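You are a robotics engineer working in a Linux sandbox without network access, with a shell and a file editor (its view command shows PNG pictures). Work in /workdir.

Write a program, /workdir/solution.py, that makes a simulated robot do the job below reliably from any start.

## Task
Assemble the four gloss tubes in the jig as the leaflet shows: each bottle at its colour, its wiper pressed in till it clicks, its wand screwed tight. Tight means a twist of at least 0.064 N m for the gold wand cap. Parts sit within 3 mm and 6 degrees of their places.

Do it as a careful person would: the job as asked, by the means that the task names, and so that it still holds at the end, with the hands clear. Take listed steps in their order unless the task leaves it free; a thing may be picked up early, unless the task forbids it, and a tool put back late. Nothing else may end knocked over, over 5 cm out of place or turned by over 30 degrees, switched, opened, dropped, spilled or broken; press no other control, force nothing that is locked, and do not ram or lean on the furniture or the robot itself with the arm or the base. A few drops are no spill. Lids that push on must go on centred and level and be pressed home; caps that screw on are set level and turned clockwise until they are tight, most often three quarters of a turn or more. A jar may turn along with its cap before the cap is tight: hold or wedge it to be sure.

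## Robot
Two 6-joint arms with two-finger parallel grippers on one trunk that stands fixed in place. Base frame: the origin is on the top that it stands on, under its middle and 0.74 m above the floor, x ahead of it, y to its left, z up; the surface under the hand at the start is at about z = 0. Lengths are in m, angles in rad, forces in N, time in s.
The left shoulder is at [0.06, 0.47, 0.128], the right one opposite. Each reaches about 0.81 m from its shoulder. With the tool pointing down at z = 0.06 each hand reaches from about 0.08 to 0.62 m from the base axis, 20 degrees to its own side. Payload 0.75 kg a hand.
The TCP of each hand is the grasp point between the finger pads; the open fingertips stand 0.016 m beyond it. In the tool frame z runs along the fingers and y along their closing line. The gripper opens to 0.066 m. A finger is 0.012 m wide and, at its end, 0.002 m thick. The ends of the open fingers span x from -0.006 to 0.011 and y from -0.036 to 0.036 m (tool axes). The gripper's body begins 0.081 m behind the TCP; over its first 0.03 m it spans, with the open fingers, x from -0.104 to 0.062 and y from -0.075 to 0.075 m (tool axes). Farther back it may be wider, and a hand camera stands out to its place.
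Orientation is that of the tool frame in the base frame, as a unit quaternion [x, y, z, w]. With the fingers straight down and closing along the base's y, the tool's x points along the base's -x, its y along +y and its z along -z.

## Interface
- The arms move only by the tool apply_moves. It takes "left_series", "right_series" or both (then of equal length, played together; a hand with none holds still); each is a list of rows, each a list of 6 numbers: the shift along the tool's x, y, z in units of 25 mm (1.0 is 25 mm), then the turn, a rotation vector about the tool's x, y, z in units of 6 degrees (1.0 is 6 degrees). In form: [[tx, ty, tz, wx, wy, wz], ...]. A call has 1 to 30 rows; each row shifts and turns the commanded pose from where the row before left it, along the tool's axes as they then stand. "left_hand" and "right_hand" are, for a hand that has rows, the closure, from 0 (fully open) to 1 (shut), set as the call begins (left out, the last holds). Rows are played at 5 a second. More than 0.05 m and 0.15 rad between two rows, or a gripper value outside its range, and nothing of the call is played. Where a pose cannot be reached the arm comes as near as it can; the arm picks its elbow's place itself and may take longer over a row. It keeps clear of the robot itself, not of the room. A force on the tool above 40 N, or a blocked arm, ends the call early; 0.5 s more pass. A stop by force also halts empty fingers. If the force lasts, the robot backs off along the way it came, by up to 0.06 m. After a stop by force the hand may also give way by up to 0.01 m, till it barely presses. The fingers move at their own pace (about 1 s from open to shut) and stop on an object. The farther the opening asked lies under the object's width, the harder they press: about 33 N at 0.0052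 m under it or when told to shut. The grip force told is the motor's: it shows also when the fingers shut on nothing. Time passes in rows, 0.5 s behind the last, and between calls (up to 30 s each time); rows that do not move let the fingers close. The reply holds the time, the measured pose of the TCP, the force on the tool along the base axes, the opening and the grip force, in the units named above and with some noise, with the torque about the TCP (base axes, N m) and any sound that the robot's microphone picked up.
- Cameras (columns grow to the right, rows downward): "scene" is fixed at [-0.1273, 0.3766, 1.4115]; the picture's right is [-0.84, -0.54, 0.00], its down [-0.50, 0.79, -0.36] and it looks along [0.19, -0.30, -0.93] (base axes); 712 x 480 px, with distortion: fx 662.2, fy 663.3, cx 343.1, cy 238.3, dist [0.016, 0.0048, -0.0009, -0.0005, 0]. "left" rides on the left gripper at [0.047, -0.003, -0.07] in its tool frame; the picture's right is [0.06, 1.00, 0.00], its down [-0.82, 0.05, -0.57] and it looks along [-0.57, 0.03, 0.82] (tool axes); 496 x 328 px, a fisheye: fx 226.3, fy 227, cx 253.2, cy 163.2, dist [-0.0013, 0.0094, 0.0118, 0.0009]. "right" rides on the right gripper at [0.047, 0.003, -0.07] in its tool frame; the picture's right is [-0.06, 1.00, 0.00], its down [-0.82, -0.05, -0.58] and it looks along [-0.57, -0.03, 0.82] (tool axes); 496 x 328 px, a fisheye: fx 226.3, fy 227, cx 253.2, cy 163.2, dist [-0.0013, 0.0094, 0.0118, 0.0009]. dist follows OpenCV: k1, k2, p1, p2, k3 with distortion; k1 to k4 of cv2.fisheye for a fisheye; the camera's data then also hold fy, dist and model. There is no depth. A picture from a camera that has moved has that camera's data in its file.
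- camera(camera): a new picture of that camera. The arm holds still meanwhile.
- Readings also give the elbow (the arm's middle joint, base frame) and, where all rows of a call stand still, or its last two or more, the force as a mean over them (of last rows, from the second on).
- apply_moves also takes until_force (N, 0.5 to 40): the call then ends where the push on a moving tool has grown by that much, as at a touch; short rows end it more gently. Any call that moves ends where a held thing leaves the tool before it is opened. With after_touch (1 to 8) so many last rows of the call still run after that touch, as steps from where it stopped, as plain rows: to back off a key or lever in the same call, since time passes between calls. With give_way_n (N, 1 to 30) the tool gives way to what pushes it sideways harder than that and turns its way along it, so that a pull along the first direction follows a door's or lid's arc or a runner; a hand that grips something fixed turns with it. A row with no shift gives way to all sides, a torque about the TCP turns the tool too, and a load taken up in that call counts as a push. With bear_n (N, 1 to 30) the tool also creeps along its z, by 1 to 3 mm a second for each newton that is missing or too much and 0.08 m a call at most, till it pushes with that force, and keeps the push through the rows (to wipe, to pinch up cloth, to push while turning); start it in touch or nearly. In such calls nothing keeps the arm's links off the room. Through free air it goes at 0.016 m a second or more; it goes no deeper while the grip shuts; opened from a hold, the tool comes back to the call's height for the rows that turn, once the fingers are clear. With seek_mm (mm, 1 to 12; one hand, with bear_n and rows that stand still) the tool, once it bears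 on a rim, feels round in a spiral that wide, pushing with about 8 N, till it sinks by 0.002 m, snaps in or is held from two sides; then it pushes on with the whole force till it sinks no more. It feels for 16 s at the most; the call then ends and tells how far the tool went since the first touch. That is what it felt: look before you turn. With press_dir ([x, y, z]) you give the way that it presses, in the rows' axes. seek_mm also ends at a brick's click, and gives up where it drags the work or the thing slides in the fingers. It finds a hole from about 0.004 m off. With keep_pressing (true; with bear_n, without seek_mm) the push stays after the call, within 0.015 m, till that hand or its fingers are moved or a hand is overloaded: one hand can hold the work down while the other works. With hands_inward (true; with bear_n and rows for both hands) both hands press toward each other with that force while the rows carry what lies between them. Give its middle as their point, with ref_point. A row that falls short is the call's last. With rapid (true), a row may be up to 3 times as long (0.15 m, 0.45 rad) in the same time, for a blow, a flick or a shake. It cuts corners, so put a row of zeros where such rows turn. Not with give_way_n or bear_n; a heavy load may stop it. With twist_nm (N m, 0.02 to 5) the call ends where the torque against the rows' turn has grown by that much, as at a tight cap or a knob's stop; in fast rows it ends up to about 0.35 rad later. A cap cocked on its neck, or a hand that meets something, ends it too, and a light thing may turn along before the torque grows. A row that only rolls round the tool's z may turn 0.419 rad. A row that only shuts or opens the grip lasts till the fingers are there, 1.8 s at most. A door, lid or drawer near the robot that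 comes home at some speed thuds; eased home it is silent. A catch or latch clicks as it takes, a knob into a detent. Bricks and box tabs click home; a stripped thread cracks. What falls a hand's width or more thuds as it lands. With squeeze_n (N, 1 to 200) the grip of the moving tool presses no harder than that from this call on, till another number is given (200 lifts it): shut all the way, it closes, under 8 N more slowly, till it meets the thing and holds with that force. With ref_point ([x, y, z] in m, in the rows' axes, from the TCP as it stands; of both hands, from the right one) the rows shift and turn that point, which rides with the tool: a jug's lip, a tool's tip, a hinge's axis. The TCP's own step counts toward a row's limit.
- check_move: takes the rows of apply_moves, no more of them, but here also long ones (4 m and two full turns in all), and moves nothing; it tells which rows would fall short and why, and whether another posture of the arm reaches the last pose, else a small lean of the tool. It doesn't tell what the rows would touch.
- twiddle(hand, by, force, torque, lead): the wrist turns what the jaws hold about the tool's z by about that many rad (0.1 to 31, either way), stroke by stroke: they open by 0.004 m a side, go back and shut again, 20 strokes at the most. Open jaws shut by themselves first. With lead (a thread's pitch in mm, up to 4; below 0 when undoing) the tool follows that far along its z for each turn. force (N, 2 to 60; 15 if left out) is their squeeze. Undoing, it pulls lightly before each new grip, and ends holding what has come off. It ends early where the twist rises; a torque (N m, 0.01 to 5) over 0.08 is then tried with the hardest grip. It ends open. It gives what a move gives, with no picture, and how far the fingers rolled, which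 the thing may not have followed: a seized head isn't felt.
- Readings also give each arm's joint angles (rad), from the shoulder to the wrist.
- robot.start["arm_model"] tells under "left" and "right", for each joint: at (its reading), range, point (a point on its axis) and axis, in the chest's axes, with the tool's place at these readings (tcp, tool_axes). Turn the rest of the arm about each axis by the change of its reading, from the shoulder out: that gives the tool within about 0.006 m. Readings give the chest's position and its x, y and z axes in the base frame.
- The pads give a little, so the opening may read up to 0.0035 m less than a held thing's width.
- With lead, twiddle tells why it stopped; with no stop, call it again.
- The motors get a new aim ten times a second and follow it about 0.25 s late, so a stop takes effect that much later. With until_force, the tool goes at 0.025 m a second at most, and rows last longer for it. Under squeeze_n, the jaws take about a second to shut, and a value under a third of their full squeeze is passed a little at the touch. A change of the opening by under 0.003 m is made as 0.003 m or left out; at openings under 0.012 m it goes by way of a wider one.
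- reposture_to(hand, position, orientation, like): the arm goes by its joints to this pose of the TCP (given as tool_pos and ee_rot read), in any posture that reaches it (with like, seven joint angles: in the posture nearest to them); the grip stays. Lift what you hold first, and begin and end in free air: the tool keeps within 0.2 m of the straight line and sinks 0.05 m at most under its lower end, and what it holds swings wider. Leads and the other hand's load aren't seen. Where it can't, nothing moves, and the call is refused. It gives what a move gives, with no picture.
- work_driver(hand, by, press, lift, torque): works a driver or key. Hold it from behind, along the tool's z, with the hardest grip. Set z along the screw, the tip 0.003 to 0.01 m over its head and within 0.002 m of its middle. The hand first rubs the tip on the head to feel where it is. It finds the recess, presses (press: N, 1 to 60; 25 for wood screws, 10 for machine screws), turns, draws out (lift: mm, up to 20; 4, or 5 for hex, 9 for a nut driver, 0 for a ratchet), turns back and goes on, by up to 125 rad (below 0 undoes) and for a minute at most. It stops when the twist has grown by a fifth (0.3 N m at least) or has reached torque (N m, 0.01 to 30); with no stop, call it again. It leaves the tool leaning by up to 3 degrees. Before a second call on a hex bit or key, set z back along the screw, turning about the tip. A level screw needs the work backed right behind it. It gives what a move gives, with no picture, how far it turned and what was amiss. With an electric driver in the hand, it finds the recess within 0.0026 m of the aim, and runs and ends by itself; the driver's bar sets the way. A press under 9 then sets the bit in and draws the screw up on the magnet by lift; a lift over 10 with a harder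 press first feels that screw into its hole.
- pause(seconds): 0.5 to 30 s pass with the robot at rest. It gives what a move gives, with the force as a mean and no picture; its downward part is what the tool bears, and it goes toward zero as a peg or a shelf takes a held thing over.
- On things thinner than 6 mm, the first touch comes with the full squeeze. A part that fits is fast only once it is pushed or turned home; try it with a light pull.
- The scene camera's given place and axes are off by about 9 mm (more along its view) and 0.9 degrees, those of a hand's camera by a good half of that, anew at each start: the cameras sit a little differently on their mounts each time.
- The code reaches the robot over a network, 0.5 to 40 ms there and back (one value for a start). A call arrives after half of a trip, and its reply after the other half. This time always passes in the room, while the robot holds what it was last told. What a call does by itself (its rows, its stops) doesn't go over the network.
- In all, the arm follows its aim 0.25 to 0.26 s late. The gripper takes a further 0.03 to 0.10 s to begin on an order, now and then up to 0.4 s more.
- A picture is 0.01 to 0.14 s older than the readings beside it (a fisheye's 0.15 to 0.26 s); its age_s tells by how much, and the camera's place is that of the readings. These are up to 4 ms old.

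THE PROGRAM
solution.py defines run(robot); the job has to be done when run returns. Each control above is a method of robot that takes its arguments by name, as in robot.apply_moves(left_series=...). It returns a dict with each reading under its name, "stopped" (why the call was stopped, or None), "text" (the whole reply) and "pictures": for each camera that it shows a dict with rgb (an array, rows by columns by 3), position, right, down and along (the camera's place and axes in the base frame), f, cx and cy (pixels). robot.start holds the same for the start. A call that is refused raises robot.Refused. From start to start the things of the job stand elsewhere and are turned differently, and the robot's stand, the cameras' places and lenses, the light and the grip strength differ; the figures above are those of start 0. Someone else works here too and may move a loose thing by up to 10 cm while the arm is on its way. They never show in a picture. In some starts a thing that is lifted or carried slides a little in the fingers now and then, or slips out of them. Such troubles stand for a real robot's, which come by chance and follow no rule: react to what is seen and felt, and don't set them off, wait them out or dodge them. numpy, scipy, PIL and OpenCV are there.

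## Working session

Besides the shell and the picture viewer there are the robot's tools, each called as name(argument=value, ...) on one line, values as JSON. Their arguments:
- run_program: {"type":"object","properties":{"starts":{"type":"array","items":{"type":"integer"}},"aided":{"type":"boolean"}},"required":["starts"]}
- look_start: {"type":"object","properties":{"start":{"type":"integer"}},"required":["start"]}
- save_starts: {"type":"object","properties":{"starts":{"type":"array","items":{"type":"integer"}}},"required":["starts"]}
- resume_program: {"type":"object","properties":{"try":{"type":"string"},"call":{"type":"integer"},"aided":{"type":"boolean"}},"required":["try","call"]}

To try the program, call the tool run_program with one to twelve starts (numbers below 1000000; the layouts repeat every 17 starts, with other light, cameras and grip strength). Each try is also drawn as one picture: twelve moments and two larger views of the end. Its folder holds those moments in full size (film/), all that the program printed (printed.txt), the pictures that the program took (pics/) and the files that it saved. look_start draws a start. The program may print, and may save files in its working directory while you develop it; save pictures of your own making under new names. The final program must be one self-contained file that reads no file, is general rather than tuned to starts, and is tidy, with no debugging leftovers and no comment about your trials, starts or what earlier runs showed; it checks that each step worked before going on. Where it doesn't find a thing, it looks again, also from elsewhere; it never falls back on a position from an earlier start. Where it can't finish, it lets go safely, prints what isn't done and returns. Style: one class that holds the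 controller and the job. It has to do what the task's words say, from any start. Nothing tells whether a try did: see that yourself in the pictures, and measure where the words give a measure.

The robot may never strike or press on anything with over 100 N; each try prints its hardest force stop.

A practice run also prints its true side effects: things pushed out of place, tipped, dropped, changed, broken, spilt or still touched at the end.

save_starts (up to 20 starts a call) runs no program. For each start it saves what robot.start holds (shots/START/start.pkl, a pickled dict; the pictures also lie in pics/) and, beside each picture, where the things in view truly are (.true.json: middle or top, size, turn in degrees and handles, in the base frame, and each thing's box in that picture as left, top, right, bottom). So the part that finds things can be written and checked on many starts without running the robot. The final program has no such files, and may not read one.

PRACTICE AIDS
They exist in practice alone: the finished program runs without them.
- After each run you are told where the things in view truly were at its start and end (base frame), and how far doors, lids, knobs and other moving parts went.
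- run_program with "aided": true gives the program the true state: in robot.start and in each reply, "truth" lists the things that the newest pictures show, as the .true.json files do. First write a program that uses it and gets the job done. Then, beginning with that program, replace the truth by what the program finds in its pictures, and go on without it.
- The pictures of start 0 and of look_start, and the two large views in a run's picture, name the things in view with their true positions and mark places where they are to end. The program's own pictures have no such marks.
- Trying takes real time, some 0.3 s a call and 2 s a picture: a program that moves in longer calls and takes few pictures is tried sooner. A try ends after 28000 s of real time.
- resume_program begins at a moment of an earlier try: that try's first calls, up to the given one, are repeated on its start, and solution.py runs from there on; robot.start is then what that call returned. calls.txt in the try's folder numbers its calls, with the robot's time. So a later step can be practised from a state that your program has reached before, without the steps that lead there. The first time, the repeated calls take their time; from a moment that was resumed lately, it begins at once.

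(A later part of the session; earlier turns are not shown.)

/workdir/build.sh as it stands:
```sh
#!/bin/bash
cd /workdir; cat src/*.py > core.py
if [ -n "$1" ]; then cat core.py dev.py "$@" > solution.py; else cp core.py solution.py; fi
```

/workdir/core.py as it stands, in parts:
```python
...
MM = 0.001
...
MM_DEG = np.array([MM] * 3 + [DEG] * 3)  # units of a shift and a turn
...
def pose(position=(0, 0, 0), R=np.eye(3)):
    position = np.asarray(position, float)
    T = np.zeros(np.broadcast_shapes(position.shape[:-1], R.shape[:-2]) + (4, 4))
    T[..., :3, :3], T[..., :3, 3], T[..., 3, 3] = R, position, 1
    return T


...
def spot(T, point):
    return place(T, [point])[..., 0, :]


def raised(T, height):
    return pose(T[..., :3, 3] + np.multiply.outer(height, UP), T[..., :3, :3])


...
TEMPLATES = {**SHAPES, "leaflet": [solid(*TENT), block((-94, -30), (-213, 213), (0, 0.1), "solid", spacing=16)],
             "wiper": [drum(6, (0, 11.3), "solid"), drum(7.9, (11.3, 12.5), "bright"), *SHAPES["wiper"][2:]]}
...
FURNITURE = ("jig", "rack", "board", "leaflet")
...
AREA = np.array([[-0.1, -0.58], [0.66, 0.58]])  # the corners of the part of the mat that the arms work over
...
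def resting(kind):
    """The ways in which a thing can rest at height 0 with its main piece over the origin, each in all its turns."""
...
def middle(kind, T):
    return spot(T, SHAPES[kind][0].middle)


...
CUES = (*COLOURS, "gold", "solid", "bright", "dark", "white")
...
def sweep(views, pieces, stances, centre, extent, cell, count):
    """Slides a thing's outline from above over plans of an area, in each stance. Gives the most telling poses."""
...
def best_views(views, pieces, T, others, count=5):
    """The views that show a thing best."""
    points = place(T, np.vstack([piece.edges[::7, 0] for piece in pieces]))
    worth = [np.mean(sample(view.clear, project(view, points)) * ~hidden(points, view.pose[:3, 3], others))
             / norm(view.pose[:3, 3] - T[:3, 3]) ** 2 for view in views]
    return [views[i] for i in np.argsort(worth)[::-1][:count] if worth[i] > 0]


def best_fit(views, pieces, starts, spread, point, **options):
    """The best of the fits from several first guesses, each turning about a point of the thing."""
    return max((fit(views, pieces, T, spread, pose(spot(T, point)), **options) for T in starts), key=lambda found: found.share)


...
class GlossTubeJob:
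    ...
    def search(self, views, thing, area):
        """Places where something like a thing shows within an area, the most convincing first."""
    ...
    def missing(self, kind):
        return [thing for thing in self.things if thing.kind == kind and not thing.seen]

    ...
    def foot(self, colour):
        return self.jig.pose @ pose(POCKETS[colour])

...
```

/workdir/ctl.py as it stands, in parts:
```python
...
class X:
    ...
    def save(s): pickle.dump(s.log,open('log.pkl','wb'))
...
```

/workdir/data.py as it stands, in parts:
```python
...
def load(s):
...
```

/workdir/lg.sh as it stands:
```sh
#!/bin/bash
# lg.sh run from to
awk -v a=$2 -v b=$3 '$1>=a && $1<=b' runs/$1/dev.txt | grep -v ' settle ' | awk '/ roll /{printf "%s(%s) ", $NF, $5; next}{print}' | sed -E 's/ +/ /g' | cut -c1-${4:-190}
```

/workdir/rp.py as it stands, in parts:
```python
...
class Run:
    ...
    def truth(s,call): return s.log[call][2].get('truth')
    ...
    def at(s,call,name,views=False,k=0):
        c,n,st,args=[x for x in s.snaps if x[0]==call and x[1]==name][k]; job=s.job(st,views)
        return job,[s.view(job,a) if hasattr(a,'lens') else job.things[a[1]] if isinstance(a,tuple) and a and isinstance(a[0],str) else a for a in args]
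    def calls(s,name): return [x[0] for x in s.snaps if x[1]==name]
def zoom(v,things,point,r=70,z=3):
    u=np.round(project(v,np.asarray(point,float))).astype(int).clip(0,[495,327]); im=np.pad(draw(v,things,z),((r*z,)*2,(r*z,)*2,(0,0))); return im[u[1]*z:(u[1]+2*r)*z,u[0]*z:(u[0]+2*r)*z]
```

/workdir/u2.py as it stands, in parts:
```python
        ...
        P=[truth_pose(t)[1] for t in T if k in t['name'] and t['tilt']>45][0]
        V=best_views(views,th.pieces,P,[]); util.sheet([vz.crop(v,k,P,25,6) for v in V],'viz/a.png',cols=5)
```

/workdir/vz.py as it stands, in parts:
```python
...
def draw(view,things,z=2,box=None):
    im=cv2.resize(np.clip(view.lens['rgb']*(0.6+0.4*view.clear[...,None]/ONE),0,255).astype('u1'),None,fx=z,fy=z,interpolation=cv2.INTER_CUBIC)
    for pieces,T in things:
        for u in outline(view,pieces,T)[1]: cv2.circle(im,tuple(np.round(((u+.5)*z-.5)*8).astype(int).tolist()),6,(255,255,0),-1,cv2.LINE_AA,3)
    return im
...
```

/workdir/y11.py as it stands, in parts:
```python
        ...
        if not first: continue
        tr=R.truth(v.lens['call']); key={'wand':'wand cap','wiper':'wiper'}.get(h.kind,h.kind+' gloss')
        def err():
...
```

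View /workdir/runs/016_start37/film.png

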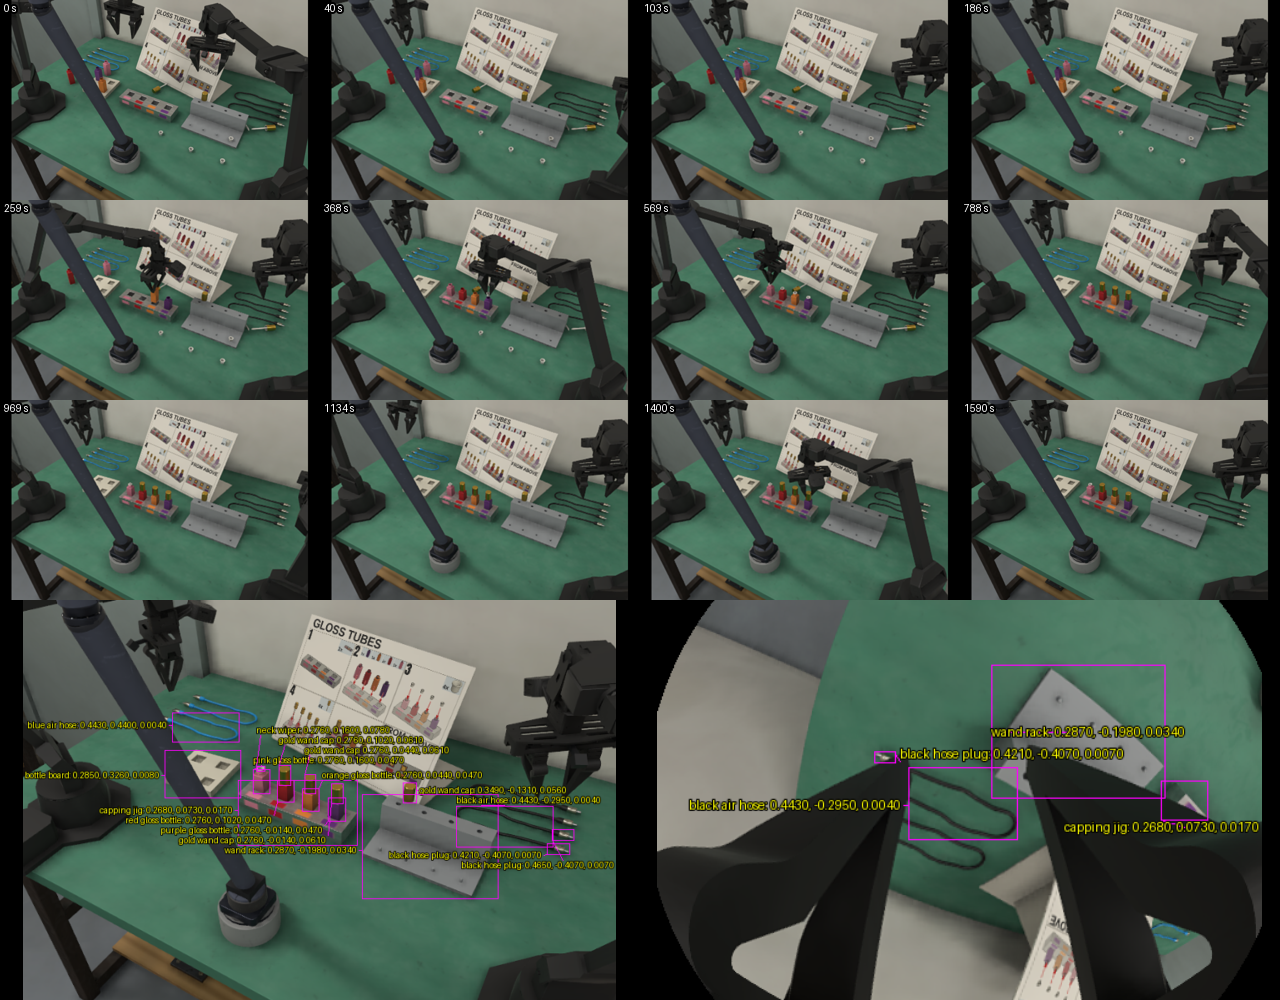

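```bash
cd /workdir; cat rp.py; ./lg.sh 016_start37 0 140 260 | head -30; ./lg.sh 016_start37 560 1000 220 | head -80
```

```text
"offline: rebuild the job at a snapshot of a run"
import pickle,glob,numpy as np,cv2,util,copy
from PIL import Image
from core import *
from vz import draw
np.set_printoptions(precision=2,suppress=True,linewidth=200)
class Dummy:
    class Refused(Exception): pass
class Run:
    def __init__(s,name):
        s.dir=glob.glob('/workdir/runs/%s'%name)[0]; s.log=pickle.load(open(s.dir+'/log.pkl','rb')); s.snaps=pickle.load(open(s.dir+'/snaps.pkl','rb'))
        F=sorted((f for f in glob.glob(s.dir+'/pics/*.png') if '/000_' not in f),key=lambda f:int(f.split('/')[-1].split('_')[0])); C=[i for i,e in enumerate(s.log) if e[0]=='camera']
        assert len(F)==len(C),(len(F),len(C)); s.files=dict(zip(C,F))
    def rgb(s,call): return np.array(Image.open(s.files[call]).convert('RGB'))
    def view(s,job,v):
        v=Record(**vars(v)); v.lens={**v.lens,'rgb':s.rgb(v.lens['call'])}; job.develop(v); return v
    def truth(s,call): return s.log[call][2].get('truth')
    def job(s,st,views=False):
        r=Dummy(); r.start=s.log[0][2]; job=GlossTubeJob(r); st=copy.deepcopy(st); job.reading=st['reading']
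        th=lambda d:Record(**d,pieces=SHAPES[d['kind']])
        for h,a in st['arms'].items(): job.arms[h]=Record(**{**a,'held':th(a['held']) if a['held'] else None})
        job.things=[th(t) for t in st['things']]; job.jig=job.things[0]
        for c,k in st['stages'].items(): job.set_stage(c,k)
        job.fixtures=FIXTURES+(UNSEEN if st.get('unseen',not st.get('fixtures')) else [wall(st['fixtures']*1e3-150)] if st.get('fixtures') else []); job.clutter=st.get('clutter',job.clutter).astype(float); job.tries=st['tries']; job.hints=st['hints']
        job.views=[s.view(job,v) for v in st['views']] if views else []
        return job
    def at(s,call,name,views=False,k=0):
        c,n,st,args=[x for x in s.snaps if x[0]==call and x[1]==name][k]; job=s.job(st,views)
        return job,[s.view(job,a) if hasattr(a,'lens') else job.things[a[1]] if isinstance(a,tuple) and a and isinstance(a[0],str) else a for a in args]
    def calls(s,name): return [x[0] for x in s.snaps if x[1]==name]
def zoom(v,things,point,r=70,z=3):
    u=np.round(project(v,np.asarray(point,float))).astype(int).clip(0,[495,327]); im=np.pad(draw(v,things,z),((r*z,)*2,(r*z,)*2,(0,0))); return im[u[1]*z:(u[1]+2*r)*z,u[0]*z:(u[0]+2*r)*z]
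 0 0 0 prepare
 94 129 28 calibrate left off [ -7.6 -1.2 -0.5 26.4 -15.5 -62.1] mount [-5.6 -7.2 1.9] right off [ 15.2 6.8 -9.1 -49.8 1. -72.9] mount [-3.7 -0.4 9.1] jig err [ 2.2 -1.9 0. ] tilt 0/0 yaw -0.0 sh 0.97/163 last 0.95/158 n75
 94 129 73 take_stock missing ['wand'] hints [('wand', array([420.6, 460.1, 11. ])), ('wand', array([505.2, 485.7, 11. ])), ('wand', array([ 404.1, -258.6, 11. ]))] sh 0.90/473 last 0.70/615 n395
 94 129 73 advance purple
 103 168 75 take_stock missing ['wand'] hints [('wand', array([466.1, 574.8, 11. ])), ('wand', array([550.5, 486.5, 11. ]))] sh 0.49/304 last 0.20/121 n13
 112 180 76 take_stock missing ['wand'] hints [('wand', array([423.4, 487.4, 11. ]))] sh 0.34/261 last 0.04/70 n10
 122 198 78 take_stock missing ['wand'] hints [('wand', array([ 328.3, -307.9, 11. ])), ('wand', array([ 402.6, -263.2, 11. ]))] sh 0.80/250 last 0.14/291 n11
 122 198 78 fetch purple
 122 198 79 take purple@[317. 358. 37.] left a14 h55 o44 lean14 side0 c0.4
 126 204 79 see_again purple True err [ 2.9 -1.3 -0.5] tilt 0/0 yaw -0.4 sh 0.64/110 last 0.32/112 n27
 129 208 80 see_again purple True err [ 3.3 -1.3 -0.6] tilt 0/0 yaw 0.9 sh 0.64/115 last 0.57/107 n27
 131 210 80 push True [-0.6 0.4 -1.8] F [ 0.6 -0.2 3. ]
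 134 213 80 fingers 0 -> 23.0 
 138 218 81 see_in_hand 0.82 purple slid [-1. 0. -0.8] [ 0.2 -0.1 0.5] | err [ 2.6 -2.2 -0.5] tilt 1/1 yaw 0.3 w23.0 sh 0.82/105 last 0.80/106 n64
 138 218 81 see_tube purple err [ 2.4 -2.1 0.1] tilt 0/0 yaw -0.2 sh 0.90/43 last 0.88/44 n9
 587 796 205 take_stock missing ['wand'] hints [('wand', array([506.5, 487.4, 11. ])), ('wand', array([422.7, 579.5, 11. ])), ('wand', array([420.7, 486.6, 11. ]))] sh 0.50/658 last 0.16/688 n18
 597 817 207 take_stock missing ['wand'] hints [('wand', array([551.9, 484.9, 11. ]))] sh 0.35/419 last 0.28/323 n10
 606 827 209 take_stock missing ['wand'] hints [('wand', array([550.2, 486. , 11. ])), ('wand', array([422.7, 488.4, 11. ]))] sh 0.43/251 last 0.30/284 n10
 615 836 211 take_stock missing ['wand'] hints [('wand', array([506.4, 581.9, 11. ])), ('wand', array([506.9, 486.2, 11. ]))] sh 0.37/401 last 0.27/114 n11
 615 836 211 !! fetch no wand is in sight shares 
 615 836 211 !! advance no wand is in sight shares 
 615 836 211 recover
 615 836 211 advance pink
 615 836 211 fetch wand
 615 836 211 look_everywhere
 664 890 224 take_stock missing ['wand'] hints [('wand', array([549.7, 486.4, 11. ])), ('wand', array([552. , 569.7, 11. ])), ('wand', array([422.4, 568.1, 11. ]))] sh 0.55/532 last 0.24/600 n20
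 674 913 226 take_stock missing ['wand'] hints [('wand', array([558.6, 368.9, 11. ]))] sh 0.42/181 last 0.25/465 n10
 683 925 228 take_stock missing ['wand'] hints [('wand', array([552.8, 465.9, 11. ]))] sh 0.39/300 last 0.37/179 n10
 692 935 229 take_stock missing ['wand'] hints [('wand', array([550.5, 486.8, 11. ])), ('wand', array([467.9, 485.4, 11. ]))] sh 0.59/241 last 0.54/144 n10
 692 935 229 !! fetch no wand is in sight shares 
 692 935 229 !! advance no wand is in sight shares 
 692 935 229 recover
 692 935 229 advance pink
 692 935 229 fetch wand
 692 935 229 look_everywhere
 741 989 241 take_stock missing ['wand'] hints [('wand', array([550.4, 486.6, 11. ])), ('wand', array([422.9, 571.7, 11. ])), ('wand', array([421.7, 485.3, 11. ]))] sh 0.51/478 last 0.15/612 n18
 751 1013 242 take_stock missing ['wand'] hints [('wand', array([424.2, 487.3, 11. ])), ('wand', array([420.8, 572.4, 11. ]))] sh 0.36/371 last 0.36/371 n10
 760 1025 244 take_stock missing ['wand'] hints [('wand', array([549.4, 486.4, 11. ])), ('wand', array([468.9, 489.8, 11. ]))] sh 0.52/128 last 0.28/60 n10
 769 1035 246 take_stock missing ['wand'] hints [('wand', array([332.5, 392.1, 11. ])), ('wand', array([550.6, 461.1, 11. ]))] sh 0.50/11 last 0.35/104 n11
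 769 1035 246 !! fetch no wand is in sight shares 
 769 1035 246 !! advance no wand is in sight shares 
 769 1035 246 recover
 769 1035 246 advance pink
 769 1035 246 fetch wand
 769 1035 246 look_everywhere
 818 1088 259 take_stock missing ['wand'] hints [('wand', array([550.7, 485.9, 11. ])), ('wand', array([423.3, 571. , 11. ])), ('wand', array([421.4, 485.8, 11. ]))] sh 0.51/479 last 0.23/491 n17
 828 1111 261 take_stock missing ['wand'] hints [('wand', array([504.4, 374.3, 11. ])), ('wand', array([550.8, 569.5, 11. ]))] sh 0.39/101 last 0.39/101 n10
 837 1121 262 take_stock missing ['wand'] hints [('wand', array([499.2, 439.9, 11. ]))] sh 0.37/290 last 0.37/290 n10
 846 1130 265 take_stock missing ['wand'] hints [('wand', array([553.3, 572.4, 11. ])), ('wand', array([466.5, 485.9, 11. ]))] sh 0.39/447 last 0.16/104 n11
 846 1130 265 !! fetch no wand is in sight shares 
 846 1130 265 !! advance no wand is in sight shares 
 846 1130 265 recover
 846 1130 265 advance pink
 846 1130 265 fetch wand
 846 1130 265 look_everywhere
 895 1186 275 take_stock missing ['wand'] hints [('wand', array([550.5, 486.8, 11. ])), ('wand', array([465.4, 486.5, 11. ])), ('wand', array([238. , 46.7, 45. ]))] sh 0.52/477 last 0.22/661 n14
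 905 1206 277 take_stock missing ['wand'] hints [('wand', array([558.8, 368.4, 11. ])), ('wand', array([464.4, 564.5, 11. ])), ('wand', array([550.2, 573.4, 11. ]))] sh 0.43/179 last 0.24/447 n10
 914 1218 280 take_stock missing ['wand'] hints [('wand', array([506.7, 580.6, 11. ])), ('wand', array([551. , 486.4, 11. ]))] sh 0.35/375 last 0.22/144 n12
 923 1234 284 take_stock missing ['wand'] hints [] sh 0.31/384 last 0.31/384 n4
 923 1234 284 !! fetch no wand is in sight shares 
 923 1234 284 !! advance no wand is in sight shares 
 923 1234 284 recover
 923 1234 284 advance pink
 923 1234 284 fetch wand
 923 1234 284 look_everywhere
 972 1290 297 take_stock missing [] hints [] sh 0.48/566 last 0.23/576 n17
 972 1290 300 take wand@[423. 577. 11.] left a61 h16 o38 lean29 side0 c2.3
 976 1309 301 see_again wand False err [146.8 447. -56. ] tilt 90/0 sh 0.41/115 last 0.36/114 n9
 976 1309 301 !! take the wand is not where it was shares 
 976 1309 301 !! fetch the wand is not where it was shares 
 976 1309 301 !! advance the wand is not where it was shares 
 976 1309 301 recover
 977 1310 301 advance pink
 986 1320 303 take_stock missing [] hints [] sh 0.51/270 last 0.23/305 n10
 986 1320 303 fetch wand
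 986 1320 307 take wand@[551. 485. 11.] left a61 h16 o38 lean29 side0 c2.4
 989 1330 308 see_again wand True err [275.8 406.3 -56. ] tilt 90/0 sh 0.39/116 last 0.31/125 n9
 990 1332 308 fingers 29 -> 28.8 
 994 1336 309 see_again wand False err [275.8 406.3 -56. ] tilt 90/0 sh 0.27/142 last 0.27/141 n9
 994 1336 309 !! take the wand is not where it was shares 
 994 1336 309 !! fetch the wand is not where it was shares 
 994 1336 309 !! advance the wand is not where it was shares 
 994 1336 309 recover
 995 1338 309 advance purple
```

```bash
cd /workdir; export OMP_NUM_THREADS=1; ./build.sh; cat > z1.py <<'E'
from rp import *
R=Run('016_start37'); job,a=R.at(94,'take_stock',views=True)
job2,_=R.at(94,'advance',views=True)
rack=[t for t in job2.things if t.kind=='rack'][0]; print(rack.pose)
tr=[t for t in R.truth(R.calls('see_again')[0]) or []]
for c in R.files:
    for t in R.truth(c) or []:
        if 'wand cap' in t['name'] and t['centre'][2]>.04 and c<100: tt=t
print(tt)
T=pose(np.array(tt['centre'])+[0,0,.0125])
thing=job2.missing('wand')[0]
others=[(o.pieces,o.pose) for o in job2.things if o.seen and o.kind in FURNITURE]
best=best_views(job2.views,thing.pieces,T,others)
f=best_fit(best,thing.pieces,[T],np.array([4,4,2,5,5,10])*MM_DEG,thing.pieces[0].middle,reaches=(4,3,2),others=others,sway=1); print(f.share,f.shown,f.pose[:3,3])
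print(sweep(job2.views,TEMPLATES['wand'],raised(resting('wand')[1],.068),rack.pose[:3,3],(.07,.12),2.5*MM,4))
print([(round(p.worth,3),middle('wand',p.pose)*1e3) for p in job2.search(job2.views,thing,AREA)])
ims=[zoom(v,[(thing.pieces,f.pose)],middle('wand',T),40,3) for v in best]
ims2=[np.dstack([zoom(Record(**{**vars(v),'lens':{**v.lens,'rgb':np.dstack([np.clip(v.cues[CUES.index('gold')]*4.,0,255).astype('u1')]*3)}}),[],middle('wand',T),40,3)]) for v in best]
Image.fromarray(np.vstack([np.hstack(ims),np.hstack(ims2)])).save('viz/a.png')
E
timeout 500 python z1.py
```

```text
[[ 1.    0.    0.    0.29]
 [-0.    1.    0.   -0.2 ]
 [ 0.    0.    1.    0.  ]
 [ 0.    0.    0.    1.  ]]
{'name': 'gold wand cap', 'centre': [0.349, -0.131, 0.056], 'size': [0.022, 0.022, 0.087], 'yaw': -136.0, 'tilt': 1, 'foot_top_z': [0.013, 0.1]}
0.87803495 400 [ 0.35 -0.13  0.07]
[(np.float32(0.3071582), array([[ 1.  ,  0.  ,  0.  ,  0.35],
       [ 0.  ,  1.  ,  0.  , -0.13],
       [ 0.  ,  0.  ,  1.  ,  0.07],
       [ 0.  ,  0.  ,  0.  ,  1.  ]]))]
[(np.float32(0.422), array([ 383.21, -384.16,   11.  ])), (np.float32(0.259), array([380.06,  95.83,  11.  ])), (np.float32(0.22), array([ 386.14, -276.64,   11.  ])), (np.float32(0.056), array([420.58, 460.05,  11.  ])), (np.float32(0.05), array([ 349.3 , -332.63,   11.  ])), (np.float32(0.042), array([505.15, 485.73,  11.  ])), (np.float32(0.041), array([421.13, 486.38,  11.  ])), (np.float32(0.04), array([ 404.13, -258.61,   11.  ])), (np.float32(0.019), array([ 335.57, -319.66,   11.  ])), (np.float32(0.008), array([ 313.46, -292.41,   19.  ])), (np.float32(0.004), array([289.84, 314.34,  27.  ])), (np.float32(0.004), array([268.29, 373.33,  27.  ])), (np.float32(0.004), array([ 346.18, -187.52,   79.  ])), (np.float32(0.004), array([258.16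,  40.3 ,  45.  ])), (np.float32(0.002), array([ 324.96, -295.49,   79.  ])), (np.float32(0.001), array([280.75, 331.15,  27.  ]))]
```

```bash
cd /workdir; export OMP_NUM_THREADS=1; cat > z2.py <<'E'
import glob,json,pickle,numpy as np,re
out={}
for d in sorted(glob.glob('runs/01[0-9]_start*')):
    try: log=pickle.load(open(d+'/log.pkl','rb'))
    except Exception as e: continue
    s=int(d.split('start')[1]); tr=log[0][2].get('truth') if isinstance(log[0],tuple) and len(log[0])>2 else None
    if not tr: continue
    out.setdefault(s%17,[]).append((d,sorted([tuple(np.round(np.array(t['centre'])*1e3).astype(int).tolist()) for t in tr if 'wand cap' in t['name']])))
for k in sorted(out):
    for d,w in out[k]: print(k,d,w)
E
python z2.py; ls shots | head -30
```

```text
0 runs/010_start17 [(254, -407, 11), (438, -169, 11), (448, -388, 11), (453, 39, 11)]
0 runs/012_start0 [(254, -407, 11), (438, -170, 11), (448, -388, 11), (453, 38, 11)]
0 runs/015_start0 [(254, -407, 11), (438, -170, 11), (448, -388, 11), (453, 38, 11)]
0 runs/016_start34 [(254, -407, 11), (438, -170, 11), (448, -388, 11), (453, 38, 11)]
1 runs/010_start18 [(350, -35, 11), (374, -282, 11), (377, -154, 10), (407, -265, 11)]
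1 runs/014_start1 [(350, -35, 11), (374, -282, 11), (377, -154, 10), (407, -265, 11)]
1 runs/016_start35 [(350, -35, 11), (374, -282, 11), (377, -154, 10), (407, -266, 11)]
2 runs/010_start19 [(124, -81, 10), (223, -359, 10), (307, -344, 11), (370, -164, 10)]
2 runs/014_start2 [(124, -81, 10), (223, -359, 10), (307, -344, 11), (370, -164, 10)]
2 runs/016_start36 [(124, -81, 10), (223, -359, 10), (307, -344, 11), (370, -164, 10)]
3 runs/010_start20 [(349, -131, 56), (363, -292, 12), (367, -360, 11), (404, 89, 12)]
3 runs/012_start3 [(349, -131, 56), (363, -292, 12), (366, -360, 11), (404, 89, 12)]
3 runs/015_start3 [(349, -131, 56), (363, -292, 12), (366, -360, 11), (404, 89, 12)]
3 runs/016_start37 [(349, -131, 56), (363, -292, 12), (366, -360, 11), (404, 89, 12)]
4 runs/010_start21 [(283, -95, 11), (307, -365, 10), (371, -161, 11), (380, -336, 11)]
4 runs/014_start4 [(283, -95, 11), (307, -365, 10), (371, -161, 11), (380, -336, 11)]
4 runs/015_start4 [(283, -95, 11), (307, -365, 10), (371, -161, 11), (380, -336, 11)]
4 runs/016_start38 [(283, -95, 11), (307, -365, 10), (371, -161, 11), (380, -336, 11)]
5 runs/010_start22 [(100, -198, 11), (294, 96, 11), (368, -93, 11), (372, -242, 11)]
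5 runs/012_start5 [(100, -198, 11), (294, 96, 11), (368, -93, 11), (372, -242, 11)]
5 runs/013_start5 [(100, -198, 11), (294, 96, 11), (368, -93, 11), (372, -242, 11)]
5 runs/015_start5 [(100, -198, 11), (294, 96, 11), (368, -93, 11), (372, -242, 11)]
5 runs/016_start39 [(99, -198, 11), (294, 96, 11), (368, -93, 11), (372, -242, 11)]
6 runs/010_start23 [(268, -69, 10), (284, -123, 19), (355, 110, 11), (357, -347, 10)]
6 runs/014_start6 [(268, -69, 10), (284, -123, 19), (355, 110, 11), (357, -347, 10)]
6 runs/016_start40 [(268, -69, 10), (284, -123, 19), (355, 110, 11), (357, -347, 10)]
7 runs/010_start24 [(330, -386, 11), (378, -40, 11), (415, -349, 11), (421, -313, 11)]
7 runs/014_start7 [(330, -386, 11), (378, -40, 11), (415, -349, 11), (421, -313, 11)]
7 runs/016_start41 [(330, -386, 11), (378, -40, 11), (415, -349, 11), (421, -313, 11)]
8 runs/010_start25 [(319, -313, 11), (379, 115, 10), (405, -131, 11), (418, -53, 10)]
8 runs/014_start8 [(319, -313, 11), (379, 115, 10), (405, -131, 11), (418, -53, 10)]
8 runs/015_start8 [(319, -313, 11), (379, 115, 10), (405, -131, 11), (418, -53, 10)]
8 runs/016_start42 [(319, -313, 11), (379, 114, 10), (405, -131, 11), (418, -54, 10)]
9 runs/011_start26 [(163, -257, 19), (284, -312, 11), (294, -100, 11), (317, -194, 11)]
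9 runs/014_start9 [(163, -257, 19), (284, -312, 11), (294, -100, 11), (317, -194, 11)]
9 runs/015_start9 [(163, -257, 19), (284, -312, 11), (294, -100, 11), (317, -194, 11)]
9 runs/016_start43 [(163, -257, 19), (284, -312, 11), (294, -100, 11), (317, -194, 11)]
10 runs/011_start27 [(341, -142, 11), (427, -111, 10), (445, -219, 10), (463, -304, 11)]
10 runs/014_start10 [(341, -142, 11), (427, -111, 10), (445, -219, 10), (463, -304, 11)]
11 runs/011_start28 [(87, -110, 10), (111, 175, 10), (214, -352, 10), (340, -247, 11)]
11 runs/015_start11 [(87, -110, 10), (111, 175, 10), (214, -352, 10), (340, -247, 11)]
12 runs/011_start29 [(182, -161, 10), (274, -116, 11), (352, -379, 10), (356, -315, 11)]
12 runs/013_start12 [(182, -161, 10), (274, -116, 11), (352, -379, 10), (356, -314, 11)]
12 runs/015_start12 [(182, -161, 10), (274, -116, 11), (352, -379, 10), (356, -314, 11)]
13 runs/011_start30 [(193, -119, 11), (281, -26, 10), (288, -409, 11), (308, -265, 10)]
13 runs/013_start13 [(193, -119, 11), (281, -26, 10), (288, -409, 11), (308, -265, 10)]
14 runs/011_start31 [(249, -134, 18), (306, 3, 10), (323, -155, 10), (381, -209, 11)]
14 runs/014_start14 [(249, -134, 18), (306, 3, 10), (322, -155, 10), (381, -209, 11)]
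15 runs/011_start32 [(232, -352, 11), (248, -164, 18), (304, 50, 10), (311, -336, 11)]
15 runs/015_start15 [(232, -352, 11), (248, -164, 18), (304, 50, 10), (311, -336, 11)]
16 runs/011_start33 [(228, -115, 15), (270, -70, 10), (297, -320, 19), (360, 74, 10)]
16 runs/014_start16 [(228, -115, 15), (270, -70, 10), (297, -320, 19), (360, 74, 10)]
16 runs/015_start16 [(228, -115, 15), (270, -70, 10), (297, -320, 19), (360, 74, 10)]
0
1
10
11
12
13
14
15
16
2
3
4
5
6
7
8
9
```

```bash
cd /workdir; ./lg.sh 016_start34 275 440 200
```

```text
 275 367 114 push True [-0.4 -0.8 -2.1] F [2.9 2.6 7.6]
 277 369 114 fingers 32 -> 32.0 
 280 371 115 see_tube orange err [ 4.1 -0.3 -0.1] tilt 1/0 yaw 0.1 sh 0.74/474 last 0.65/95 n10
 280 371 116 see_wiper sh 0.89 err [ 4.6 -0.6 -0.4] tilt 1/0 sh 0.89/50 last 0.33/79 n49
 280 371 116 advance red
 280 371 116 fetch wiper
 280 371 120 take wiper@[ 255. -297. 7.] right a30 h12 o32 lean50 side0 c2.2
 283 380 122 see_again wiper False err [0.8 0.3 1. ] tilt 80/80 sh 0.03/7 last 0.00/0 n108
 283 380 122 !! take the wiper is not where it was shares 
 283 380 122 !! fetch the wiper is not where it was shares 
 283 380 122 !! advance the wiper is not where it was shares 
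 283 380 122 recover
 284 384 122 advance red
 293 394 129 take_stock missing [] hints [] sh 0.71/12 last 0.12/238 n170
 293 394 129 fetch wiper
 293 394 133 take wiper@[ 131. -358. 6.] right a30 h12 o25 lean30 side0 c2.7
 296 407 133 see_again wiper True err [0.7 1.3 0.3] tilt 0/0 sh 0.91/48 last 0.91/48 n9
 297 409 134 fingers 32 -> 32.3 
 300 412 134 see_again wiper True err [ 0.7 1.3 -0.1] tilt 0/0 sh 0.64/48 last 0.60/48 n9
 303 415 134 push True [-0.9 0.5 0.1] F [1. 0.4 3. ]
 305 417 134 fingers 0 -> 14.7 
 309 424 135 see_in_hand 0.00 wiper slid [-0.3 0. -0.8] [0. 0. 0.] | err [ 5.1 -0.6 0.4] tilt 1/1 w13.8 
 309 424 136 see_tube red err [ 3.8 -0.5 -0. ] tilt 0/0 yaw -0.4 sh 0.73/176 last 0.25/7 n10
 314 429 136 see_in_hand 0.00 wiper slid [-0.3 0. -0.8] [0. 0. 0.] | err [5.4 0. 0.4] tilt 0/0 w13.8 
 314 429 138 see_tube red err [ 4. -0.5 -0.1] tilt 0/0 yaw -0.4 sh 0.78/176 last 0.55/15 n10
 314 429 138 lower right
 320 435 138 push True [-0.5 -0.1 -0.7] F [-0.3 1.6 5.3]
 321 436 138 push True [-2. -0.9 -5.5] F [-0.6 4.1 12.4]
 323 437 138 fingers 32 -> 32.0 
 326 439 139 see_tube red err [ 4.2 -0.3 -0.4] tilt 0/0 yaw -0.3 sh 0.79/243 last 0.65/104 n10
 326 439 140 see_wiper sh 0.81 err [ 4.2 -0.4 -0.7] tilt 0/0 sh 0.81/48 last 0.29/74 n49
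 326 439 140 advance pink
 326 439 140 fetch wiper
 326 439 143 take wiper@[ 255. -297. 7.] right a50 h12 o32 lean30 side0 c2.8
 329 452 147 see_again wiper True err [ 1.5 -0. 0.7] tilt 80/80 sh 0.59/69 last 0.11/71 n108
 333 460 151 see_again wiper True err [ 2.3 0.5 -0.3] tilt 78/80 sh 0.69/64 last 0.21/69 n108
 335 465 151 push True [-1. -0.9 -1.5] F [-1.1 1.5 3.2]
 338 469 151 fingers 0 -> 14.4 
 342 475 151 see_in_hand 0.00 wiper slid [ 0.6 0. -1.2] [0. 0. 0.] | err [4.6 0.5 0.4] tilt 0/2 w14.4 
 342 475 153 see_tube pink err [ 4.5 -0.5 -0.4] tilt 0/0 yaw 0.0 sh 0.65/103 last 0.57/60 n10
 345 479 153 see_in_hand 0.00 wiper slid [ 0.6 0. -1.2] [0. 0. 0.] | err [3.5 1.3 0.2] tilt 0/2 w14.4 
 345 479 154 see_tube pink err [ 4.4 -5.4 -0.4] tilt 0/0 yaw -0.3 sh 0.51/54 last 0.28/37 n10
 349 483 154 see_in_hand 0.00 wiper slid [ 0.6 0. -1.2] [0. 0. 0.] | err [3.9 0.8 0.4] tilt 0/2 w14.4 
 349 483 155 see_tube pink err [ 4.6 -0.3 -0.4] tilt 0/0 yaw -0.3 sh 0.62/53 last 0.28/20 n10
 353 487 155 see_in_hand 0.00 wiper slid [ 0.6 0. -1.2] [0. 0. 0.] | err [3.5 0.9 0.8] tilt 0/2 w14.4 
 353 487 156 see_tube pink err [ 4.4 8.7 -0.6] tilt 0/0 yaw -0.3 sh 0.47/44 last 0.11/13 n10
 354 489 156 lower right
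 360 493 156 push True [ 0.8 -2.3 -4.7] F [ 6.5 11. 1.9]
 367 499 157 push True [ 0.7 -0.5 -4.8] F [-2.8 -6. 5.1]
 372 503 157 push True [-0.5 -1.3 -5.8] F [0.9 2. 5.3]
 377 507 157 push True [ 1.1 -1.5 -5. ] F [-5.8 -5.8 5.4]
 382 511 157 push True [-1.2 -2. -4.4] F [ 6.9 5.6 10. ]
 386 514 157 push True [ 0.8 -0.8 -5.1] F [ 1.4 -1.3 5.7]
 390 518 157 push True [ 0.9 -1.9 -3.6] F [-1.3 -3.5 5.5]
 391 518 157 !! advance the wiper doesn't go in shares 
 391 518 157 recover
 392 520 157 advance pink
 392 520 157 put_down right
 395 526 158 see_in_hand 0.00 wiper slid [ 0.6 0. -1.2] [0. 0. 0.] | err [ 5.2 1.9 -1.7] tilt 80/93 w13.8 
 400 532 158 push True [ 2.1 1. -1.9] F [ 0.1 -6.7 5.8]
 402 533 158 fingers 32 -> 31.7 
 403 535 158 fetch wiper
 403 535 161 take wiper@[200. 101. 7.] right a50 h12 o25 lean30 side0 c2.5
 406 540 163 see_again wiper True err [4. 2.6 0.6] tilt 79/80 sh 0.63/70 last 0.19/70 n108
 409 545 165 see_again wiper True err [4. 1.9 1.3] tilt 78/80 sh 0.57/64 last 0.40/67 n108
 413 550 165 push True [0.7 0.1 0.7] F [-0.7 -1.7 12.1]
 415 552 165 fingers 0 -> 14.1 
 419 559 165 see_in_hand 0.00 wiper slid [-0.9 0. -0.3] [0. 0. 0.] | err [ 6.6 -0.3 -0.5] tilt 0/4 w14.1 
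 419 559 166 see_tube pink err [ 4.6 -0.2 -0.3] tilt 0/0 yaw -0.6 sh 0.68/76 last 0.54/47 n10
 422 562 166 see_in_hand 0.00 wiper slid [-0.9 0. -0.3] [0. 0. 0.] | err [ 6.1 -0.4 0.1] tilt 1/4 w14.1 
 422 562 167 see_tube pink err [ 4.6 -1.6 -0.6] tilt 0/0 yaw -0.7 sh 0.51/46 last 0.26/29 n10
 422 562 167 lower right
 424 565 167 push True [-0.4 -1.3 -0.7] F [0. 3.2 3.9]
 425 566 167 push True [-1.3 -1.6 -5.6] F [-0.7 0.9 5.5]
 427 568 167 fingers 25 -> 25.3 
 430 570 168 see_tube pink err [ 5.2 -0.6 0.5] tilt 1/0 yaw -0.9 sh 0.72/160 last 0.63/108 n10
 430 570 168 see_wiper sh 0.91 err [ 5.5 -0.4 0.3] tilt 0/0 sh 0.91/50 last 0.33/73 n49
 430 570 168 advance purple
 430 570 168 press purple
 433 575 169 see_tube purple err [ 3.4 -0.3 -0.1] tilt 0/0 yaw -0.3 sh 0.70/584 last 0.65/97 n10
 433 575 170 see_wiper sh 0.91 err [ 3.5 -0.4 -0.4] tilt 0/0 sh 0.91/50 last 0.38/60 n49
 439 580 171 see_tube purple err [ 3.4 0. -0. ] tilt 0/0 yaw -0.3 sh 0.69/557 last 0.66/97 n10
 440 583 171 fingers 10 -> 10.2 
```

```bash
cd /workdir; ./lg.sh 016_start35 300 470 200
```

```text
 302 381 127 see_in_hand 0.00 wiper slid [-1.8 0. -2.3] [0. 0. 0.] | err [-0.7 3.7 0. ] tilt 1/0 w14.4 
 302 381 128 see_tube orange err [-0.6 2.9 -0. ] tilt 0/0 yaw -0.5 sh 0.64/420 last 0.56/40 n10
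 305 384 128 see_in_hand 0.00 wiper slid [-1.8 0. -2.3] [0. 0. 0.] | err [-0.4 3.6 -0.4] tilt 1/1 w14.4 
 305 384 129 see_tube orange err [-0.6 3.2 -0.2] tilt 0/0 yaw -0.6 sh 0.66/384 last 0.54/23 n10
 305 384 130 lower right
 311 390 130 push True [ 2.1 -1.3 -4.1] F [2.5 8. 1.6]
 318 396 130 push True [-1.2 -0.9 -4. ] F [ 3.8 10.2 4.6]
 325 401 130 push True [-0.1 -2.2 -2.9] F [1.3 4. 8.3]
 326 402 130 push True [-2.4 -2.3 -6.3] F [ 1.6 6.4 14.5]
 328 404 130 fingers 32 -> 32.4 
 331 406 131 see_tube orange err [ 0.3 3.2 -0.1] tilt 0/0 yaw 0.5 sh 0.60/459 last 0.41/85 n10
 331 406 132 see_wiper sh 0.76 err [-0.3 3.1 -1. ] tilt 28/37 sh 0.76/50 last 0.34/67 n49
 331 406 132 !! advance the orange tube's wiper has caught in the neck shares 
 331 406 132 recover
 332 409 132 advance orange
 332 409 132 fetch wiper
 332 409 137 take wiper@[276. 47. 83.] left a15 h12 o25 lean13 side-0 c1.5
 336 424 137 see_again wiper True err [-0.7 1.5 -1. ] tilt 28/37 sh 0.85/48 last 0.23/48 n9
 337 427 139 fingers 32 -> 32.0 
 340 430 139 see_again wiper True err [-0.8 1.6 -0.4] tilt 28/37 sh 0.64/48 last 0.64/48 n9
 344 433 139 push True [ 1.1 -0.7 0.7] F [0.5 0.5 1.5]
 348 437 139 fingers 0 -> 14.0 
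 352 442 140 see_in_hand 0.00 wiper slid [-0.5 0. 2.6] [0. 0. 0.] | err [-0.2 1. -1.2] tilt 0/12 w14.0 
 352 442 141 see_tube orange err [-0.7 2.1 -0.1] tilt 0/0 yaw 0.7 sh 0.69/441 last 0.51/34 n10
 355 446 142 see_in_hand 0.00 wiper slid [-0.5 0. 2.6] [0. 0. 0.] | err [-0.5 1.7 -0.8] tilt 0/11 w14.0 
 355 446 143 see_tube orange err [-0.6 2. -0. ] tilt 0/0 yaw 0.7 sh 0.69/393 last 0.39/26 n10
 355 446 143 lower left
 361 451 143 push True [ 0.6 -0.4 0.4] F [ 1.1 -0.6 3.6]
 362 452 143 push True [-1.1 1.1 -3.7] F [ 0.1 -3.3 8.3]
 364 454 143 fingers 32 -> 32.0 
 367 456 144 see_tube orange err [-0.3 1.3 0. ] tilt 0/0 yaw 1.6 sh 0.68/422 last 0.54/85 n10
 367 456 145 see_wiper sh 0.81 err [-1.4 2. 0.1] tilt 21/13 sh 0.81/54 last 0.20/70 n49
 367 456 145 !! advance the orange tube's wiper has caught in the neck shares 
 367 456 145 recover
 367 456 145 advance orange
 367 456 145 fetch wiper
 367 456 151 take wiper@[275. 46. 84.] left a15 h12 o25 lean13 side-13 c2.1
 370 467 152 see_again wiper True err [-1.9 2.3 0.1] tilt 21/13 sh 0.85/48 last 0.25/48 n9
 371 470 153 fingers 32 -> 32.0 
 374 473 154 see_again wiper True err [-1.6 2.2 1.5] tilt 21/13 sh 0.64/48 last 0.61/48 n9
 380 478 154 push True [0.7 1. 0.6] F [ 1.2 -1.5 2.5]
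 382 480 154 fingers 0 -> 14.4 
 386 485 154 see_in_hand 0.00 wiper slid [0.3 0. 1.2] [0. 0. 0.] | err [-2.1 2.6 0.1] tilt 0/9 w14.4 
 386 485 155 see_tube orange err [-1.1 1.8 -0.1] tilt 0/0 yaw 0.7 sh 0.70/334 last 0.50/37 n10
 389 489 155 see_in_hand 0.00 wiper slid [0.3 0. 1.2] [0. 0. 0.] | err [-1.7 2.8 -0.4] tilt 0/9 w14.4 
 389 489 156 see_tube orange err [-0.7 1.8 0.2] tilt 0/0 yaw 0.8 sh 0.72/314 last 0.43/30 n10
 389 489 156 lower left
 393 493 156 push True [-0.1 0. -2.8] F [-0.3 -0.6 4.4]
 394 494 156 push True [ 0.2 -0.3 -2.5] F [-1.3 0.1 6.5]
 396 496 156 fingers 32 -> 32.0 
 399 498 157 see_tube orange err [-0.6 2. 0.2] tilt 0/0 yaw 0.7 sh 0.68/354 last 0.46/85 n10
 399 498 158 see_wiper sh 0.55 err [-1.4 60.5 4.3] tilt 24/0 sh 0.55/58 last 0.24/69 n49
 399 498 158 !! advance the orange tube's wiper has caught in the neck shares 
 399 498 158 recover
 400 500 158 advance red
 400 500 158 fetch wiper
 400 500 162 take wiper@[274. 47. 84.] left a15 h12 o32 lean9 side0 c1.1
 403 507 163 see_again wiper True err [-1.7 59.9 4.4] tilt 24/0 sh 0.49/48 last 0.18/48 n9
 408 512 164 see_again wiper False err [-1.7 59.9 4.4] tilt 24/0 sh 0.38/48 last 0.32/48 n9
 408 512 164 !! take the wiper is not where it was shares 
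 408 512 164 !! fetch the wiper is not where it was shares 
 408 512 164 !! advance the wiper is not where it was shares 
 408 512 164 recover
 409 514 164 advance red
 412 517 165 see_tube orange err [-0.9 2.1 -0.3] tilt 0/0 yaw 0.6 sh 0.71/502 last 0.61/101 n10
 412 517 165 see_wiper sh 0.44 err [-1.1 60.2 -0.4] tilt 1/0 sh 0.49/70 last 0.28/79 n49
 421 527 170 take_stock missing ['wiper'] hints [('wiper', array([294.7, 180.4, 40.9])), ('wiper', array([242. , -39.1, 40.9])), ('wiper', array([333. , -93.7, 74.9]))] sh 0.56/34 last 0.17/148 n197
 421 527 170 fetch wiper
 421 527 172 take wiper@[ 212. -332. 6.] right a30 h12 o32 lean30 side0 c1.5
 425 541 173 see_again wiper True err [0.4 2.3 0.3] tilt 0/0 sh 0.85/48 last 0.85/48 n9
 426 543 173 fingers 25 -> 25.0 
 430 547 173 see_again wiper True err [0.8 2.5 0.3] tilt 0/0 sh 0.53/48 last 0.53/48 n9
 435 551 173 push True [-0.2 -0.3 -2.3] F [0.1 0.9 1.9]
 438 554 173 fingers 0 -> 14.8 
 442 560 173 see_in_hand 0.00 wiper slid [ 0.3 0. -0.3] [0. 0. 0.] | err [-0.2 3.5 -1.6] tilt 1/0 w14.8 
 442 560 174 see_tube red err [-0.5 2.7 -0.6] tilt 0/0 yaw -0.6 sh 0.79/198 last 0.53/10 n10
 445 564 174 see_in_hand 0.00 wiper slid [ 0.3 0. -0.3] [0. 0. 0.] | err [-0.3 3.7 -1.1] tilt 1/0 w14.8 
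 445 564 175 see_tube red err [-0.8 2.5 -0.3] tilt 0/0 yaw -0.5 sh 0.78/200 last 0.57/18 n10
 445 564 175 lower right
 451 569 175 push True [1. 0.8 0.1] F [-0.7 -4.2 3.6]
 452 569 175 push True [ 0.7 -0.6 -3.5] F [ 0.4 -1.2 6.9]
 454 571 175 fingers 25 -> 25.0 
 457 573 175 see_tube red err [-0.9 3.3 -0.7] tilt 0/0 yaw 0.4 sh 0.75/288 last 0.62/99 n10
 457 573 176 see_wiper sh 0.77 err [-0.8 3.5 -0.9] tilt 0/0 sh 0.77/48 last 0.34/69 n49
 457 573 176 advance pink
 457 573 176 fetch wiper
 457 573 178 take wiper@[ 199. -236. 6.] right a30 h12 o32 lean30 side0 c2.0
 460 580 178 see_again wiper True err [0.4 2.1 0.3] tilt 0/0 sh 0.87/48 last 0.87/48 n9
 463 583 179 see_again wiper True err [0.7 2.1 0.2] tilt 0/0 sh 0.58/48 last 0.58/48 n9
 465 585 179 push True [ 0.4 0.3 -0.3] F [0.1 1.4 2.8]
 467 588 179 fingers 0 -> 14.4 
```

```bash
cd /workdir; export OMP_NUM_THREADS=1; cat y4.py; cat > z3.py <<'E'
from rp import *
R=Run('016_start35'); ims=[]
for c in (331,367,399,403,408,412):
    n='see_wiper' if c in R.calls('see_wiper') else 'see_again'
    job,a=R.at(c,n); v=a[0]; ims.append(zoom(v,[],spot(job.foot('orange'),[0,0,.073]),35,4))
R=Run('016_start34'); big=[]
for c in (342,345,353):
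    job,a=R.at(c,'see_tube'); v=a[0]; big.append(cv2.resize(draw(v,[(job.jig.pieces,job.jig.pose)],2),(560,370),interpolation=cv2.INTER_AREA))
Image.fromarray(np.vstack([np.hstack(ims),np.hstack(big)])).save('viz/a.png')
E
timeout 500 python z3.py; awk '$1>=302 && $1<=326' runs/016_start35/dev.txt | cut -c1-150
```

```text
import glob,re
for f in sorted(glob.glob('runs/01[345]_start*/dev.txt')):
    L=open(f).read().split('\n'); take=None; hand=None; tube=None
    out=[]
    for i,l in enumerate(L):
        if ' take wiper' in l: take=re.search(r'(left|right) a\d+',l).group(0)
        if 'see_in_hand wiper' in l: hand=[float(x) for x in re.search(r'err \[([^\]]*)\]',l).group(1).split()]; tilt=re.search(r'tilt (\S+)',l).group(1)
        if 'see_tube' in l and 'err' in l: tube=[float(x) for x in re.search(r'err \[([^\]]*)\]',l).group(1).split()]
        if ' lower ' in l and any('see_in_hand wiper' in x for x in L[i-3:i]):
            P=[];res=''
            for x in L[i+1:i+45]:
                if 'push' in x:
                    a=re.findall(r'\[([^\]]*)\]',x); m=[float(v) for v in a[0].split()]; F=[float(v) for v in a[1].split()]; P.append('%.1f,%.1f,%.1f/%.0f'%(*m,F[2]))
                if 'seated' in x: res=' '.join(x.split()[6:9]); break
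                if '!!' in x: res='!!'; break
            out.append('%s %s t%s rel %.1f %.1f %.1f | %s | %s'%(L[i].split()[0],take,tilt,*[h-t for h,t in zip(hand,tube)],' '.join(P),res))
    print(f.split('/')[1]); print('\n'.join('   '+o for o in out))
 302  381  127    see_in_hand 0.00 wiper slid [-1.8  0.  -2.3] [0. 0. 0.] | err [-0.7  3.7  0. ] tilt 1/0 w14.4 
 302  381  128    see_tube orange err [-0.6  2.9 -0. ] tilt 0/0 yaw -0.5 sh 0.64/420 last 0.56/40 n10
 303  383  128    settle [ 0.5 -0.4  0.7  0.   0.  -0.3] 
 305  384  128    see_in_hand 0.00 wiper slid [-1.8  0.  -2.3] [0. 0. 0.] | err [-0.4  3.6 -0.4] tilt 1/1 w14.4 
 305  384  129    see_tube orange err [-0.6  3.2 -0.2] tilt 0/0 yaw -0.6 sh 0.66/384 last 0.54/23 n10
 305  384  130    lower right
 310  390  130      settle [-0.   0.9  1.9  0.4  0.3  0. ] 
 311  390  130      push True [ 2.1 -1.3 -4.1] F [2.5 8.  1.6]
 317  395  130      settle [ 0.3 -0.2  1.2  0.3 -1.   0.2] 
 318  396  130      push True [-1.2 -0.9 -4. ] F [ 3.8 10.2  4.6]
 324  400  130      settle [-0.5 -0.3 -1.3 -0.   0.6 -0.1] 
 325  401  130      push True [-0.1 -2.2 -2.9] F [1.3 4.  8.3]
 326  402  130      push True [-2.4 -2.3 -6.3] F [ 1.6  6.4 14.5]
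```

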